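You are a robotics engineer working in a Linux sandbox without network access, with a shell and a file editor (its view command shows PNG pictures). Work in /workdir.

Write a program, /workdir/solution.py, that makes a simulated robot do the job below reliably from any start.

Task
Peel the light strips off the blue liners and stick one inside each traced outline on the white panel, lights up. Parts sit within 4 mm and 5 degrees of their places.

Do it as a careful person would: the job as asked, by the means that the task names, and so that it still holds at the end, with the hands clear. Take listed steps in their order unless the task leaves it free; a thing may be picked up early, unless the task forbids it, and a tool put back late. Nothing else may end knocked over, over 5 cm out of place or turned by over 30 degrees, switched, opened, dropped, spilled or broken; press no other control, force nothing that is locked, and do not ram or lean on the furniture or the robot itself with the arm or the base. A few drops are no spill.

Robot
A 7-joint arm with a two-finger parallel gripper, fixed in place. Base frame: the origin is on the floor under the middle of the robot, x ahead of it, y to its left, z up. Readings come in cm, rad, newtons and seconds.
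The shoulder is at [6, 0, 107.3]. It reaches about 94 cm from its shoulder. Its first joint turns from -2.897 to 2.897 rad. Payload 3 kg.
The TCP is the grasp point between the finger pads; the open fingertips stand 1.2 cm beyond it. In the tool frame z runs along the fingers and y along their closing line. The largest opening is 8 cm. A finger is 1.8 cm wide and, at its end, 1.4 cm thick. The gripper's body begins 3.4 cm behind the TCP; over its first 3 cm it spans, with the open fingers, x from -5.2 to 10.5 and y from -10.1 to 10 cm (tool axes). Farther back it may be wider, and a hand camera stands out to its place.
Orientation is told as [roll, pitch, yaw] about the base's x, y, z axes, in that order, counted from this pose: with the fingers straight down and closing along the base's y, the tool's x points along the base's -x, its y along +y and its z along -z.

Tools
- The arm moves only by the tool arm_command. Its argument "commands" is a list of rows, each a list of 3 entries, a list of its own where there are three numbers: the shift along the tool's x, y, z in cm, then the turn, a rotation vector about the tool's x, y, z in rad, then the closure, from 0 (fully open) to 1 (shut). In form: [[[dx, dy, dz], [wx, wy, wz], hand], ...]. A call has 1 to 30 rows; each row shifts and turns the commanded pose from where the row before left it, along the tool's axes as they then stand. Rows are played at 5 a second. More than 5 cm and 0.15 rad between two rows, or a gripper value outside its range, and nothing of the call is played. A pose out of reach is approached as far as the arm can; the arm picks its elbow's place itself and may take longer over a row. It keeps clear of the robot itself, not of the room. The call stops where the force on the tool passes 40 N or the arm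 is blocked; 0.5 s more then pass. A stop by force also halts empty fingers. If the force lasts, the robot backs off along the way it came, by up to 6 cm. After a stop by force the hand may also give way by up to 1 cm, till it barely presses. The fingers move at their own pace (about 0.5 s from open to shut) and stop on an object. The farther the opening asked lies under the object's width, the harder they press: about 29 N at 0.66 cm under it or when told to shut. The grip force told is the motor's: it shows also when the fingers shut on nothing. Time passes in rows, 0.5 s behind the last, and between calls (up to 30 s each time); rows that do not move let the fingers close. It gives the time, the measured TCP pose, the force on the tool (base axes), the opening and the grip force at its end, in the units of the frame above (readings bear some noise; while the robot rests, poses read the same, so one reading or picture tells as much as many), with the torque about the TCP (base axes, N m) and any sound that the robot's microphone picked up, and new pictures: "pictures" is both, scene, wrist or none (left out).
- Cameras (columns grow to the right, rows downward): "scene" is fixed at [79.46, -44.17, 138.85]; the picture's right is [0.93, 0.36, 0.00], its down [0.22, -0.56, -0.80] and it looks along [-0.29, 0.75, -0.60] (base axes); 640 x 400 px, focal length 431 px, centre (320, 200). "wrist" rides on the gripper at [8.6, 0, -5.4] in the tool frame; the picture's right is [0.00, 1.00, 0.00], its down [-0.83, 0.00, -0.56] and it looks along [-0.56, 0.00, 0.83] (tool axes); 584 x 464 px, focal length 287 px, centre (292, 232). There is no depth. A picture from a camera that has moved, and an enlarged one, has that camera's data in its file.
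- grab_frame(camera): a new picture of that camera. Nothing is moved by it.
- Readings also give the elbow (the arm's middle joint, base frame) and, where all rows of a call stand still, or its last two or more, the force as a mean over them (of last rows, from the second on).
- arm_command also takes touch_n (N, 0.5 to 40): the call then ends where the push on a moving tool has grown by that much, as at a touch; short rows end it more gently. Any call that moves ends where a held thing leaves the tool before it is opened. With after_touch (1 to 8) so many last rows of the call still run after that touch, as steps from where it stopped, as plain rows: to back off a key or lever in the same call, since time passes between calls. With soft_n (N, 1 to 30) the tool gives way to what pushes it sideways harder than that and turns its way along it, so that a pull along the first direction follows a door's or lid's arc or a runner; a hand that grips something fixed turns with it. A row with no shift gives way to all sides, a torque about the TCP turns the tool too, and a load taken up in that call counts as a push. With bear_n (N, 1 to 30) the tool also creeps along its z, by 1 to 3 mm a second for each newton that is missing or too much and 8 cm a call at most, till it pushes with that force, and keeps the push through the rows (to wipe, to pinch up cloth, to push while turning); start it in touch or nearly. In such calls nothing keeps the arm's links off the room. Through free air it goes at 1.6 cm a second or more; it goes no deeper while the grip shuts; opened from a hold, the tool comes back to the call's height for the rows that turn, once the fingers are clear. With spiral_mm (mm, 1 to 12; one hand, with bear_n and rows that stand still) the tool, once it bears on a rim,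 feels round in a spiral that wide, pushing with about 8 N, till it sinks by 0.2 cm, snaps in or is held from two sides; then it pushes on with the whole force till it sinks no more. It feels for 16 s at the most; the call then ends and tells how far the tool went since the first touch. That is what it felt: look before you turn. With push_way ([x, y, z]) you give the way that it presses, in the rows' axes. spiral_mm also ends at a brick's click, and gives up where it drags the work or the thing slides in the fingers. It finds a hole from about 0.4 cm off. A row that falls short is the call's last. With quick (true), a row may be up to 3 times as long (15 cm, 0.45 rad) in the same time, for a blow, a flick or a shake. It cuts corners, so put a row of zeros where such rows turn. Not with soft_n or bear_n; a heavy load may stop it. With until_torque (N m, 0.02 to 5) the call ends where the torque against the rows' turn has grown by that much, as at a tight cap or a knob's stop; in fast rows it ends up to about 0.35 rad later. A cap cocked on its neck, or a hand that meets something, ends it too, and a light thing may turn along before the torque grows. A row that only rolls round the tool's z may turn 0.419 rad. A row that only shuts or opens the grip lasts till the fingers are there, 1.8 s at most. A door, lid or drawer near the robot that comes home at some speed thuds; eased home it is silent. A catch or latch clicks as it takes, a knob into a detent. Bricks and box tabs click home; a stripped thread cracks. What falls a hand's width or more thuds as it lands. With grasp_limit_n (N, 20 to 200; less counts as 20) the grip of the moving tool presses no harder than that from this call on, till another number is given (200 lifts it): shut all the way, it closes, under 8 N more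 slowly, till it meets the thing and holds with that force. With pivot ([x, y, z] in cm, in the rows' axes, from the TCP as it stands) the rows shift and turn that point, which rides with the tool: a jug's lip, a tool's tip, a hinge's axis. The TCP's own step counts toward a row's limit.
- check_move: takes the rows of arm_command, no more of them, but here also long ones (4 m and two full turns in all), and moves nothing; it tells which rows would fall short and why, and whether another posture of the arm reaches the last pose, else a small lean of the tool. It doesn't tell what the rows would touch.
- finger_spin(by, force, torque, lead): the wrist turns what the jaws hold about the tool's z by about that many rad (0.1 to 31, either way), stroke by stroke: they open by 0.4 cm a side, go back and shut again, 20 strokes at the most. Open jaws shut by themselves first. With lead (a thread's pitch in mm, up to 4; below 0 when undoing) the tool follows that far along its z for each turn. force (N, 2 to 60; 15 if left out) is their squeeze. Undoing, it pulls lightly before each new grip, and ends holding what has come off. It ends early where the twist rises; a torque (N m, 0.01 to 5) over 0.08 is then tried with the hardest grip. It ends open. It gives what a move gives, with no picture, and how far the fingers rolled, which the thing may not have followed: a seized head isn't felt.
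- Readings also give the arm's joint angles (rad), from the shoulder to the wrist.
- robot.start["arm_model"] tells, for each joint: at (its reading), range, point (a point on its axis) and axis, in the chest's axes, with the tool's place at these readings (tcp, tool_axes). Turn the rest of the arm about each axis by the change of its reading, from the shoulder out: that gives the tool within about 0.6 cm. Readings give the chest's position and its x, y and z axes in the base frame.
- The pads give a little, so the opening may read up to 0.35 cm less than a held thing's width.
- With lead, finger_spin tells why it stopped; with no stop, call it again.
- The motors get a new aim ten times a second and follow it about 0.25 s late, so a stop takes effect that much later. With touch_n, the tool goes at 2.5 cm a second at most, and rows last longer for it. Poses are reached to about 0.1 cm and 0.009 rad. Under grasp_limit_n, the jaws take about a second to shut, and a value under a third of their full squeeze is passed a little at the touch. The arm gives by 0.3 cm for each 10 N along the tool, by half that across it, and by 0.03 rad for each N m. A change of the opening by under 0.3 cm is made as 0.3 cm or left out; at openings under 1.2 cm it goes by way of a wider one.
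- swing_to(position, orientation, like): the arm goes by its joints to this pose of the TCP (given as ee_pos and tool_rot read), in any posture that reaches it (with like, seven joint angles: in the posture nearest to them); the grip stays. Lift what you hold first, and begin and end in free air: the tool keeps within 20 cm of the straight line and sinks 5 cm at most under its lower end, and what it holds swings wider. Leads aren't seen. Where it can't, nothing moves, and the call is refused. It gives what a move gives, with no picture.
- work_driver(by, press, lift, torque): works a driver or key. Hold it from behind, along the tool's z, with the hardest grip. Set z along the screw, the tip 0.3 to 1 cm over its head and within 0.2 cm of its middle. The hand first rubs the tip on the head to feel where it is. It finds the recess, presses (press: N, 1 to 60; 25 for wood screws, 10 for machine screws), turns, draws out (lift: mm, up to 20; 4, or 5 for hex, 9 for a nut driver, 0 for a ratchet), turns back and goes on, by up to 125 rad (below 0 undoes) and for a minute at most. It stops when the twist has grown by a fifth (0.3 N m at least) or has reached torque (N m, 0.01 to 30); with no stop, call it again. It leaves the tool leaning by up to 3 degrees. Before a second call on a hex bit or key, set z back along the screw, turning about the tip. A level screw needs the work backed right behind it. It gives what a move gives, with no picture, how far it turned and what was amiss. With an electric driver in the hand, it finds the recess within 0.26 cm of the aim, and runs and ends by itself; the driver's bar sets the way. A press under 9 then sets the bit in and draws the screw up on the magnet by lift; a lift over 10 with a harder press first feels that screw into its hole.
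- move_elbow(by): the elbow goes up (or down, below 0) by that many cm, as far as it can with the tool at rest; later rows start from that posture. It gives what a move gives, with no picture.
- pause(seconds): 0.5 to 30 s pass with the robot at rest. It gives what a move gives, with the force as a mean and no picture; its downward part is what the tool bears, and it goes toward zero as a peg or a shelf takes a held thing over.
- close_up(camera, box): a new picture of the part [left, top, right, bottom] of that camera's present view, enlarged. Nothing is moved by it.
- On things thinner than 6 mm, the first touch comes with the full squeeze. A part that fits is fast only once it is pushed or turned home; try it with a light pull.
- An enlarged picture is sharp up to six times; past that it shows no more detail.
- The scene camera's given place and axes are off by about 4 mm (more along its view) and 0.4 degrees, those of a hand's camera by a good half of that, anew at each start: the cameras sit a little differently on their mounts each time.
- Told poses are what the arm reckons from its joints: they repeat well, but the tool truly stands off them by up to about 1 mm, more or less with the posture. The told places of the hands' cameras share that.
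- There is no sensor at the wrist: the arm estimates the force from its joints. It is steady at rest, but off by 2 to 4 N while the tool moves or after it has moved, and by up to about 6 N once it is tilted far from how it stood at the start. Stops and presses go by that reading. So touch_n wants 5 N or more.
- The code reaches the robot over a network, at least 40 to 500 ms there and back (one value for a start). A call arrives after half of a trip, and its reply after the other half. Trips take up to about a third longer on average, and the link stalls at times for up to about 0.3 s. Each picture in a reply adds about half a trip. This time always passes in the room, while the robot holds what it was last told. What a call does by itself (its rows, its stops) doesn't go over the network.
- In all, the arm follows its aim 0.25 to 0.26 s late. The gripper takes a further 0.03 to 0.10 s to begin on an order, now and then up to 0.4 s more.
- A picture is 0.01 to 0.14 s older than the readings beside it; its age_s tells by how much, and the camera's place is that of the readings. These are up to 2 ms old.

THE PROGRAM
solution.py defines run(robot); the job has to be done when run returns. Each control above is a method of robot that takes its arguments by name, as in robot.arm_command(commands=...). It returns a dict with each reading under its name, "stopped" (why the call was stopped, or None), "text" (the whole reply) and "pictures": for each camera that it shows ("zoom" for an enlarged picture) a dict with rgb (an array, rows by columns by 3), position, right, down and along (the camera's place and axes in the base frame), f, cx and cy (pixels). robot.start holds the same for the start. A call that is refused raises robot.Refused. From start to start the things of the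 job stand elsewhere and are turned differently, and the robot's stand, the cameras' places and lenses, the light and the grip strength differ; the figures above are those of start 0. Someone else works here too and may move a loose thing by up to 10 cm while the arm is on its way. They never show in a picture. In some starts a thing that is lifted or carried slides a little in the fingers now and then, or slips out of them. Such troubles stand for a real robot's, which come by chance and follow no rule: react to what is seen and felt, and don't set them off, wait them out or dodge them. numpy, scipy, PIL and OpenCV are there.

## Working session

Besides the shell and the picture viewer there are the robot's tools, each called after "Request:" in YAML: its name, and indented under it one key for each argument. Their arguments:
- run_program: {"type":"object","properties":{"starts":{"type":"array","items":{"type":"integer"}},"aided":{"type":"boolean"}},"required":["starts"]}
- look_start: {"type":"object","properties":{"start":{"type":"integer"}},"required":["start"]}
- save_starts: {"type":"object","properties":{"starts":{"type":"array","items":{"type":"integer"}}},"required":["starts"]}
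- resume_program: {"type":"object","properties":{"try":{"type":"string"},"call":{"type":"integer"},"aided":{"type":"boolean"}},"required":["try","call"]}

Start 0 reads:
clock: 0.0
ee_pos: [7.76, 52.34, 104.63]
tool_rot: [0.0, 0.001, 0.0]
ft_force: [0.0, 0.0, 0.0]
ft_torque: [0.0, 0.0, 0.0]
opening: 8.01
finger_force: 0.0
joint angles: [1.403, -0.045, 0.131, 2.189, 0.009, 0.998, 1.531]
elbow: [6.11, 6.8, 139.19]
chest position: [0.0, -0.01, 107.3]
chest axes: [[1.0, 0.0002, 0.0], [-0.0002, 1.0, 0.0], [0.0, 0.0, 1.0]]
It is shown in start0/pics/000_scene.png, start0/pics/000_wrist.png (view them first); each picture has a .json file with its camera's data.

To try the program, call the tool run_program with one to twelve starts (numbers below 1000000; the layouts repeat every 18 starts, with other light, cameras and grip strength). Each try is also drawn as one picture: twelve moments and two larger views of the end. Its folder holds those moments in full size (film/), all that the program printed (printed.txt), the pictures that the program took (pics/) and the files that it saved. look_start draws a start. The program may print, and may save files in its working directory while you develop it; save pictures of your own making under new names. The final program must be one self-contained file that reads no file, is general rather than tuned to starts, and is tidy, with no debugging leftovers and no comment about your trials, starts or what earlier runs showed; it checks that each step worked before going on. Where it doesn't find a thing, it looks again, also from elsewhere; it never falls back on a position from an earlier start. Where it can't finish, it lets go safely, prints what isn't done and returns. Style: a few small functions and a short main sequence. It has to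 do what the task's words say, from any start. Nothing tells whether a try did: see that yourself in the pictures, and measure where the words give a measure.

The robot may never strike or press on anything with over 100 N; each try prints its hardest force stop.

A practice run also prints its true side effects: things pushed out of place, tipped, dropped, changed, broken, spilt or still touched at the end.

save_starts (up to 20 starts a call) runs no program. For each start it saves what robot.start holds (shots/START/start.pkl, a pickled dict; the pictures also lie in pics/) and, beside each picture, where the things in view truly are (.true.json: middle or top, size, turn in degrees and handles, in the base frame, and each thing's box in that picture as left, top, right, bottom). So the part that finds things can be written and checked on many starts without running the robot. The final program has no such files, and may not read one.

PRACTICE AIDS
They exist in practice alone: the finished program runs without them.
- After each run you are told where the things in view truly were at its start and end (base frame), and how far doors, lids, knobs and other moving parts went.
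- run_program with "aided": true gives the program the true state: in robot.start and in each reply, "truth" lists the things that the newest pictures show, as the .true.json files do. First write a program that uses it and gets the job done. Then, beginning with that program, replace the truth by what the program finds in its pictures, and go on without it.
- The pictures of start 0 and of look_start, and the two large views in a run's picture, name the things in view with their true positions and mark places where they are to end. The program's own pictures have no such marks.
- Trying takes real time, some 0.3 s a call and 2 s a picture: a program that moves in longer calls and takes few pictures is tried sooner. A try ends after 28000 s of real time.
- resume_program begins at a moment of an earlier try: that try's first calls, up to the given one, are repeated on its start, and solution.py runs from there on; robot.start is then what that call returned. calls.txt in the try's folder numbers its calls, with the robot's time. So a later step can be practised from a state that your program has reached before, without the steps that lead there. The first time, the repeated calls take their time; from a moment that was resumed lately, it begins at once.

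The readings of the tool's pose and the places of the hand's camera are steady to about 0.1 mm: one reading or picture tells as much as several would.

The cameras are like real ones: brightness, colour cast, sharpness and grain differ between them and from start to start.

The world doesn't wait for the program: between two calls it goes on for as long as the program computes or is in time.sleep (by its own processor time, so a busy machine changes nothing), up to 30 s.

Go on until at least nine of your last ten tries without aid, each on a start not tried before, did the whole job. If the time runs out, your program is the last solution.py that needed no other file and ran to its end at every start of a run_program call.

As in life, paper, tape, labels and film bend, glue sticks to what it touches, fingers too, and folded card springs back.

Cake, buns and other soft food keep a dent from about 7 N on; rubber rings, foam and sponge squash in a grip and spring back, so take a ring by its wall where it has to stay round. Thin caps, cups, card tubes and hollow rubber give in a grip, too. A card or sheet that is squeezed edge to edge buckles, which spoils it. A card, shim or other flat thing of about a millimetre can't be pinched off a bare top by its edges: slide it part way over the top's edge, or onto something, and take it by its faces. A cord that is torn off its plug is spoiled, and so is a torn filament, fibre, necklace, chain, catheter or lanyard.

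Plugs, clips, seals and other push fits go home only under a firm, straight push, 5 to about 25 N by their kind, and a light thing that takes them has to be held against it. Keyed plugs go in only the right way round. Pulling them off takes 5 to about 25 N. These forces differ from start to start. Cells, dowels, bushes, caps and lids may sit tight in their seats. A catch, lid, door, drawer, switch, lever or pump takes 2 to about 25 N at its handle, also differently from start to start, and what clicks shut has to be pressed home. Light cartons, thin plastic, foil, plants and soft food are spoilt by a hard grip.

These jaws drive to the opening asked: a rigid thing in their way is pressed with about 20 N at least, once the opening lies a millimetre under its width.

```bash
cd /workdir; ls -laR . | head -50; cat start0/pics/*.json; nproc; python3 -V
```

```text
.:
total 16
drwxr-xr-x  4 agent agent 4096 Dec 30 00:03 .
drwxr-xr-x 22 root  root  4096 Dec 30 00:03 ..
drwxr-xr-x  2 agent agent 4096 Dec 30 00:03 pics
drwxr-xr-x  3 agent agent 4096 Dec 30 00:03 start0

./pics:
total 8
drwxr-xr-x 2 agent agent 4096 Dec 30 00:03 .
drwxr-xr-x 4 agent agent 4096 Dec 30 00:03 ..

./start0:
total 12
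drwxr-xr-x 3 agent agent 4096 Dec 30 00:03 .
drwxr-xr-x 4 agent agent 4096 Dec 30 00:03 ..
drwxr-xr-x 2 agent agent 4096 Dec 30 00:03 pics

./start0/pics:
total 800
drwxr-xr-x 2 agent agent   4096 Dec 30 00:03 .
drwxr-xr-x 3 agent agent   4096 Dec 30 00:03 ..
-rw-r--r-- 1 agent agent    194 Jan  1  1970 000_scene.json
-rw-r--r-- 1 agent agent 395161 Jan  1  1970 000_scene.png
-rw-r--r-- 1 agent agent    192 Jan  1  1970 000_wrist.json
-rw-r--r-- 1 agent agent 402962 Jan  1  1970 000_wrist.png
{"position": [79.46, -44.17, 138.85], "right": [0.9322, 0.362, 0.0], "down": [0.2171, -0.5589, -0.8003], "along": [-0.2897, 0.746, -0.5996], "f": 430.9, "cx": 320.0, "cy": 200.0, "age_s": 0.089}{"position": [-0.83, 52.35, 110.04], "right": [-0.0019, 1.0, -0.0005], "down": [0.828, 0.0018, 0.5607], "along": [0.5607, 0.0006, -0.828], "f": 287.1, "cx": 292.0, "cy": 232.0, "age_s": 0.111}2
Python 3.13.15
```

View /workdir/start0/pics/000_scene.png

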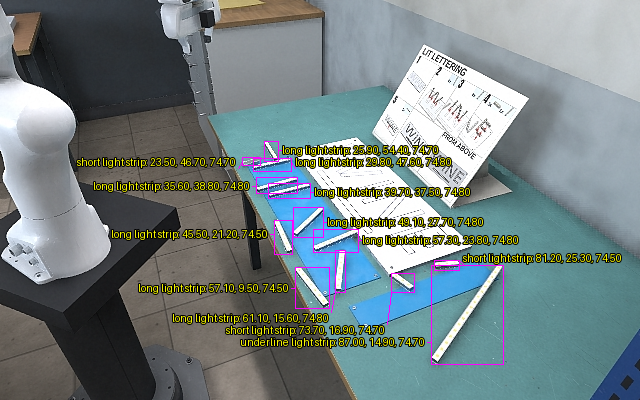

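View /workdir/start0/pics/000_wrist.png

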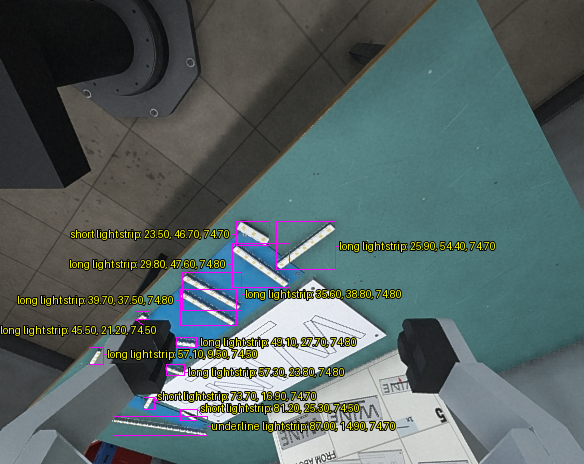

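Request:
save_starts:
  starts: [0,1,2,3,4,5,6,7,8,9,10,11,12,13,14,15,16,17]

```text
shots/0: start.pkl, pics/000_scene.true.json, pics/000_wrist.true.json
shots/1: start.pkl, pics/000_scene.true.json, pics/000_wrist.true.json
shots/2: start.pkl, pics/000_scene.true.json, pics/000_wrist.true.json
shots/3: start.pkl, pics/000_scene.true.json, pics/000_wrist.true.json
shots/4: start.pkl, pics/000_scene.true.json, pics/000_wrist.true.json
shots/5: start.pkl, pics/000_scene.true.json, pics/000_wrist.true.json
shots/6: start.pkl, pics/000_scene.true.json, pics/000_wrist.true.json
shots/7: start.pkl, pics/000_scene.true.json, pics/000_wrist.true.json
shots/8: start.pkl, pics/000_scene.true.json, pics/000_wrist.true.json
shots/9: start.pkl, pics/000_scene.true.json, pics/000_wrist.true.json
shots/10: start.pkl, pics/000_scene.true.json, pics/000_wrist.true.json
shots/11: start.pkl, pics/000_scene.true.json, pics/000_wrist.true.json
shots/12: start.pkl, pics/000_scene.true.json, pics/000_wrist.true.json
shots/13: start.pkl, pics/000_scene.true.json, pics/000_wrist.true.json
shots/14: start.pkl, pics/000_scene.true.json, pics/000_wrist.true.json
shots/15: start.pkl, pics/000_scene.true.json, pics/000_wrist.true.json
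shots/16: start.pkl, pics/000_scene.true.json, pics/000_wrist.true.json
shots/17: start.pkl, pics/000_scene.true.json, pics/000_wrist.true.json
```

```bash
cd /workdir; ls -R shots/0; cat shots/0/pics/000_scene.true.json; echo; cat shots/0/pics/000_wrist.true.json; python3 -c "
import pickle
d=pickle.load(open('shots/0/start.pkl','rb'))
for k,v in d.items():
    if k!='pictures': print(k,':',v)
for k,v in d['pictures'].items():
    print(k,{a:(b if a!='rgb' else b.shape) for a,b in v.items()})
"
```

```text
shots/0:
pics
start.pkl

shots/0/pics:
000_scene.json
000_scene.png
000_scene.true.json
000_wrist.json
000_wrist.png
000_wrist.true.json
{"time_s": 0.0, "things": [{"name": "long light strip", "centre": [29.8, 47.6, 74.8], "size": [11.0, 1.2, 1.0], "yaw": 45.0, "tilt": 0, "foot_top_z": [74.3, 75.3], "box": [253, 158, 291, 171]}, {"name": "long light strip", "centre": [57.3, 23.8, 74.8], "size": [11.0, 1.2, 1.0], "yaw": 52.0, "tilt": 0, "foot_top_z": [74.3, 75.3], "box": [313, 229, 358, 252]}, {"name": "long light strip", "centre": [25.9, 54.4, 74.7], "size": [11.0, 1.2, 1.0], "yaw": 132.0, "tilt": 2, "foot_top_z": [74.0, 75.3], "box": [264, 141, 278, 161]}, {"name": "long light strip", "centre": [39.7, 37.5, 74.8], "size": [11.0, 1.2, 1.0], "yaw": 45.0, "tilt": 0, "foot_top_z": [74.3, 75.3], "box": [268, 183, 310, 198]}, {"name": "long light strip", "centre": [49.1, 27.7, 74.8], "size": [11.0, 1.2, 1.0], "yaw": 78.0, "tilt": 0, "foot_top_z": [74.3, 75.3], "box": [293, 207, 323, 237]}, {"name": "long light strip", "centre": [57.1, 9.5, 74.5], "size": [11.0, 1.2, 1.0], "yaw": -37.0, "tilt": 0, "foot_top_z": [74.0, 75.0], "box": [295, 267, 329, 308]}, {"name": "long light strip", "centre": [45.5, 21.2, 74.5], "size": [11.0, 1.2, 1.0], "yaw": -49.0, "tilt": 0, "foot_top_z":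 [74.0, 75.0], "box": [274, 220, 292, 254]}, {"name": "long light strip", "centre": [61.1, 15.6, 74.8], "size": [11.0, 1.2, 1.0], "yaw": -76.0, "tilt": 0, "foot_top_z": [74.3, 75.3], "box": [335, 250, 345, 292]}, {"name": "long light strip", "centre": [35.6, 38.8, 74.8], "size": [11.0, 1.2, 1.0], "yaw": -132.0, "tilt": 0, "foot_top_z": [74.3, 75.3], "box": [256, 177, 297, 193]}, {"name": "short light strip", "centre": [23.5, 46.7, 74.7], "size": [5.0, 1.2, 1.0], "yaw": -127.0, "tilt": 32, "foot_top_z": [74.0, 75.5], "box": [242, 157, 260, 165]}, {"name": "short light strip", "centre": [81.2, 25.3, 74.5], "size": [5.0, 1.2, 1.0], "yaw": 30.0, "tilt": 0, "foot_top_z": [74.0, 75.0], "box": [434, 260, 459, 270]}, {"name": "short light strip", "centre": [73.7, 16.9, 74.7], "size": [5.0, 1.2, 1.0], "yaw": -31.0, "tilt": 5, "foot_top_z": [74.0, 75.5], "box": [391, 273, 414, 292]}, {"name": "underline light strip", "centre": [87.0, 14.9, 74.7], "size": [28.0, 1.2, 1.0], "yaw": 71.0, "tilt": 2, "foot_top_z": [74.0, 75.4], "box": [431, 265, 503, 364]}]}
{"time_s": 0.0, "things": [{"name": "long light strip", "centre": [29.8, 47.6, 74.8], "size": [11.0, 1.2, 1.0], "yaw": 45.0, "tilt": 0, "foot_top_z": [74.3, 75.3], "box": [232, 243, 289, 287]}, {"name": "long light strip", "centre": [57.3, 23.8, 74.8], "size": [11.0, 1.2, 1.0], "yaw": 52.0, "tilt": 0, "foot_top_z": [74.3, 75.3], "box": [166, 364, 184, 375]}, {"name": "long light strip", "centre": [25.9, 54.4, 74.7], "size": [11.0, 1.2, 1.0], "yaw": 132.0, "tilt": 2, "foot_top_z": [74.0, 75.3], "box": [276, 221, 335, 269]}, {"name": "long light strip", "centre": [39.7, 37.5, 74.8], "size": [11.0, 1.2, 1.0], "yaw": 45.0, "tilt": 0, "foot_top_z": [74.3, 75.3], "box": [180, 289, 236, 325]}, {"name": "long light strip", "centre": [49.1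, 27.7, 74.8], "size": [11.0, 1.2, 1.0], "yaw": 78.0, "tilt": 0, "foot_top_z": [74.3, 75.3], "box": [176, 337, 196, 347]}, {"name": "long light strip", "centre": [57.1, 9.5, 74.5], "size": [11.0, 1.2, 1.0], "yaw": -37.0, "tilt": 0, "foot_top_z": [74.0, 75.0], "box": [89, 347, 103, 364]}, {"name": "long light strip", "centre": [45.5, 21.2, 74.5], "size": [11.0, 1.2, 1.0], "yaw": -49.0, "tilt": 0, "foot_top_z": [74.0, 75.0], "box": [135, 311, 149, 319]}, {"name": "long light strip", "centre": [61.1, 15.6, 74.8], "size": [11.0, 1.2, 1.0], "yaw": -76.0, "tilt": 0, "foot_top_z": [74.3, 75.3]}, {"name": "long light strip", "centre": [35.6, 38.8, 74.8], "size": [11.0, 1.2, 1.0], "yaw": -132.0, "tilt": 0, "foot_top_z": [74.3, 75.3], "box": [182, 272, 241, 310]}, {"name": "short light strip", "centre": [23.5, 46.7, 74.7], "size": [5.0, 1.2, 1.0], "yaw": -127.0, "tilt": 32, "foot_top_z": [74.0, 75.5], "box": [236, 221, 269, 245]}, {"name": "short light strip", "centre": [81.2, 25.3, 74.5], "size": [5.0, 1.2, 1.0], "yaw": 30.0, "tilt": 0, "foot_top_z": [74.0, 75.0], "box": [180, 409, 197, 420]}, {"name": "short light strip", "centre": [73.7, 16.9, 74.7], "size": [5.0, 1.2, 1.0], "yaw": -31.0, "tilt": 5, "foot_top_z": [74.0, 75.5], "box": [143, 397, 154, 409]}, {"name": "underline light strip", "centre": [87.0, 14.9, 74.7], "size": [28.0, 1.2, 1.0], "yaw": 71.0, "tilt": 2, "foot_top_z": [74.0, 75.4], "box": [113, 416, 207, 435]}]}stopped : None
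text : clock: 0.0
ee_pos: [7.76, 52.34, 104.63]
tool_rot: [0.0, 0.001, 0.0]
ft_force: [0.0, 0.0, 0.0]
ft_torque: [0.0, 0.0, 0.0]
opening: 8.01
finger_force: 0.0
joint angles: [1.403, -0.045, 0.131, 2.189, 0.009, 0.998, 1.531]
elbow: [6.11, 6.8, 139.19]
chest position: [0.0, -0.01, 107.3]
chest axes: [[1.0, 0.0002, 0.0], [-0.0002, 1.0, 0.0], [0.0, 0.0, 1.0]]
clock : 0.0
ee_pos : [7.76, 52.34, 104.63]
tool_rot : [0.0, 0.001, 0.0]
ft_force : [0.0, 0.0, 0.0]
ft_torque : [0.0, 0.0, 0.0]
opening : 8.01
finger_force : 0.0
joint angles : [1.403, -0.045, 0.131, 2.189, 0.009, 0.998, 1.531]
elbow : [6.11, 6.8, 139.19]
chest position : [0.0, -0.01, 107.3]
chest axes : [[1.0, 0.0002, 0.0], [-0.0002, 1.0, 0.0], [0.0, 0.0, 1.0]]
arm_model : {'at': [1.40377, -0.04503, 0.1316, 2.18899, 0.00803, 0.99746, 1.53048], 'range': [[-2.86234, 2.86234], [-1.72788, 1.72788], [-2.86234, 2.86234], [0.10472, 3.03687], [-2.86234, 2.86234], [-0.57596, 3.12414], [-3.64774, 2.07694]], 'point': [[6.0, 0.0, 0.0], [6.0, 0.0, 0.0], [5.76, -1.4, 31.57], [6.05, 6.83, 31.94], [7.44, 43.54, 18.03], [7.44, 43.54, 18.03], [7.78, 52.33, 7.33]], 'axis': [[0.0, 0.0, 1.0], [-0.9861, 0.1663, 0.0], [-0.0075, -0.0444, 0.999], [-0.9994, 0.0355, -0.0059], [0.033, 0.8393, -0.5426], [-0.9992, 0.0399, 0.0009], [-0.0009, -0.0002, -1.0]], 'slides': [False, False, False, False, False, False, False], 'tcp': [7.77, 52.33, -2.67], 'tool_axes': [[-1.0, -0.0004, 0.0009], [-0.0004, 1.0, -0.0002], [-0.0009, -0.0002, -1.0]]}
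scene {'position': array([ 79.46, -44.17, 138.85]), 'right': array([0.9322, 0.362 , 0.    ]), 'down': array([ 0.2171, -0.5589, -0.8003]), 'along': array([-0.2897,  0.746 , -0.5996]), 'f': 430.9, 'cx': 320.0, 'cy': 200.0, 'age_s': 0.089, 'rgb': (400, 640, 3)}
wrist {'position': array([ -0.83,  52.35, 110.04]), 'right': array([-1.9e-03,  1.0e+00, -5.0e-04]), 'down': array([0.828 , 0.0018, 0.5607]), 'along': array([ 5.607e-01,  6.000e-04, -8.280e-01]), 'f': 287.1, 'cx': 292.0, 'cy': 232.0, 'age_s': 0.111, 'rgb': (464, 584, 3)}
```

```bash
cd /workdir; python3 -c "
from PIL import Image
import numpy as np
for nm,sz in (('scene',(640,400)),('wrist',(584,464))):
  for g in range(2):
    W=Image.new('RGB',(sz[0]*3,sz[1]*3))
    for i in range(9):
        W.paste(Image.open(f'shots/{g*9+i}/pics/000_{nm}.png'),((i%3)*sz[0],(i//3)*sz[1]))
    W.save(f'pics/m_{nm}{g}.png')
Image.open('shots/0/pics/000_scene.png').crop((220,30,560,380)).resize((1360,1400),Image.LANCZOS).save('pics/a.png')
"
```

```text
(no output)
```

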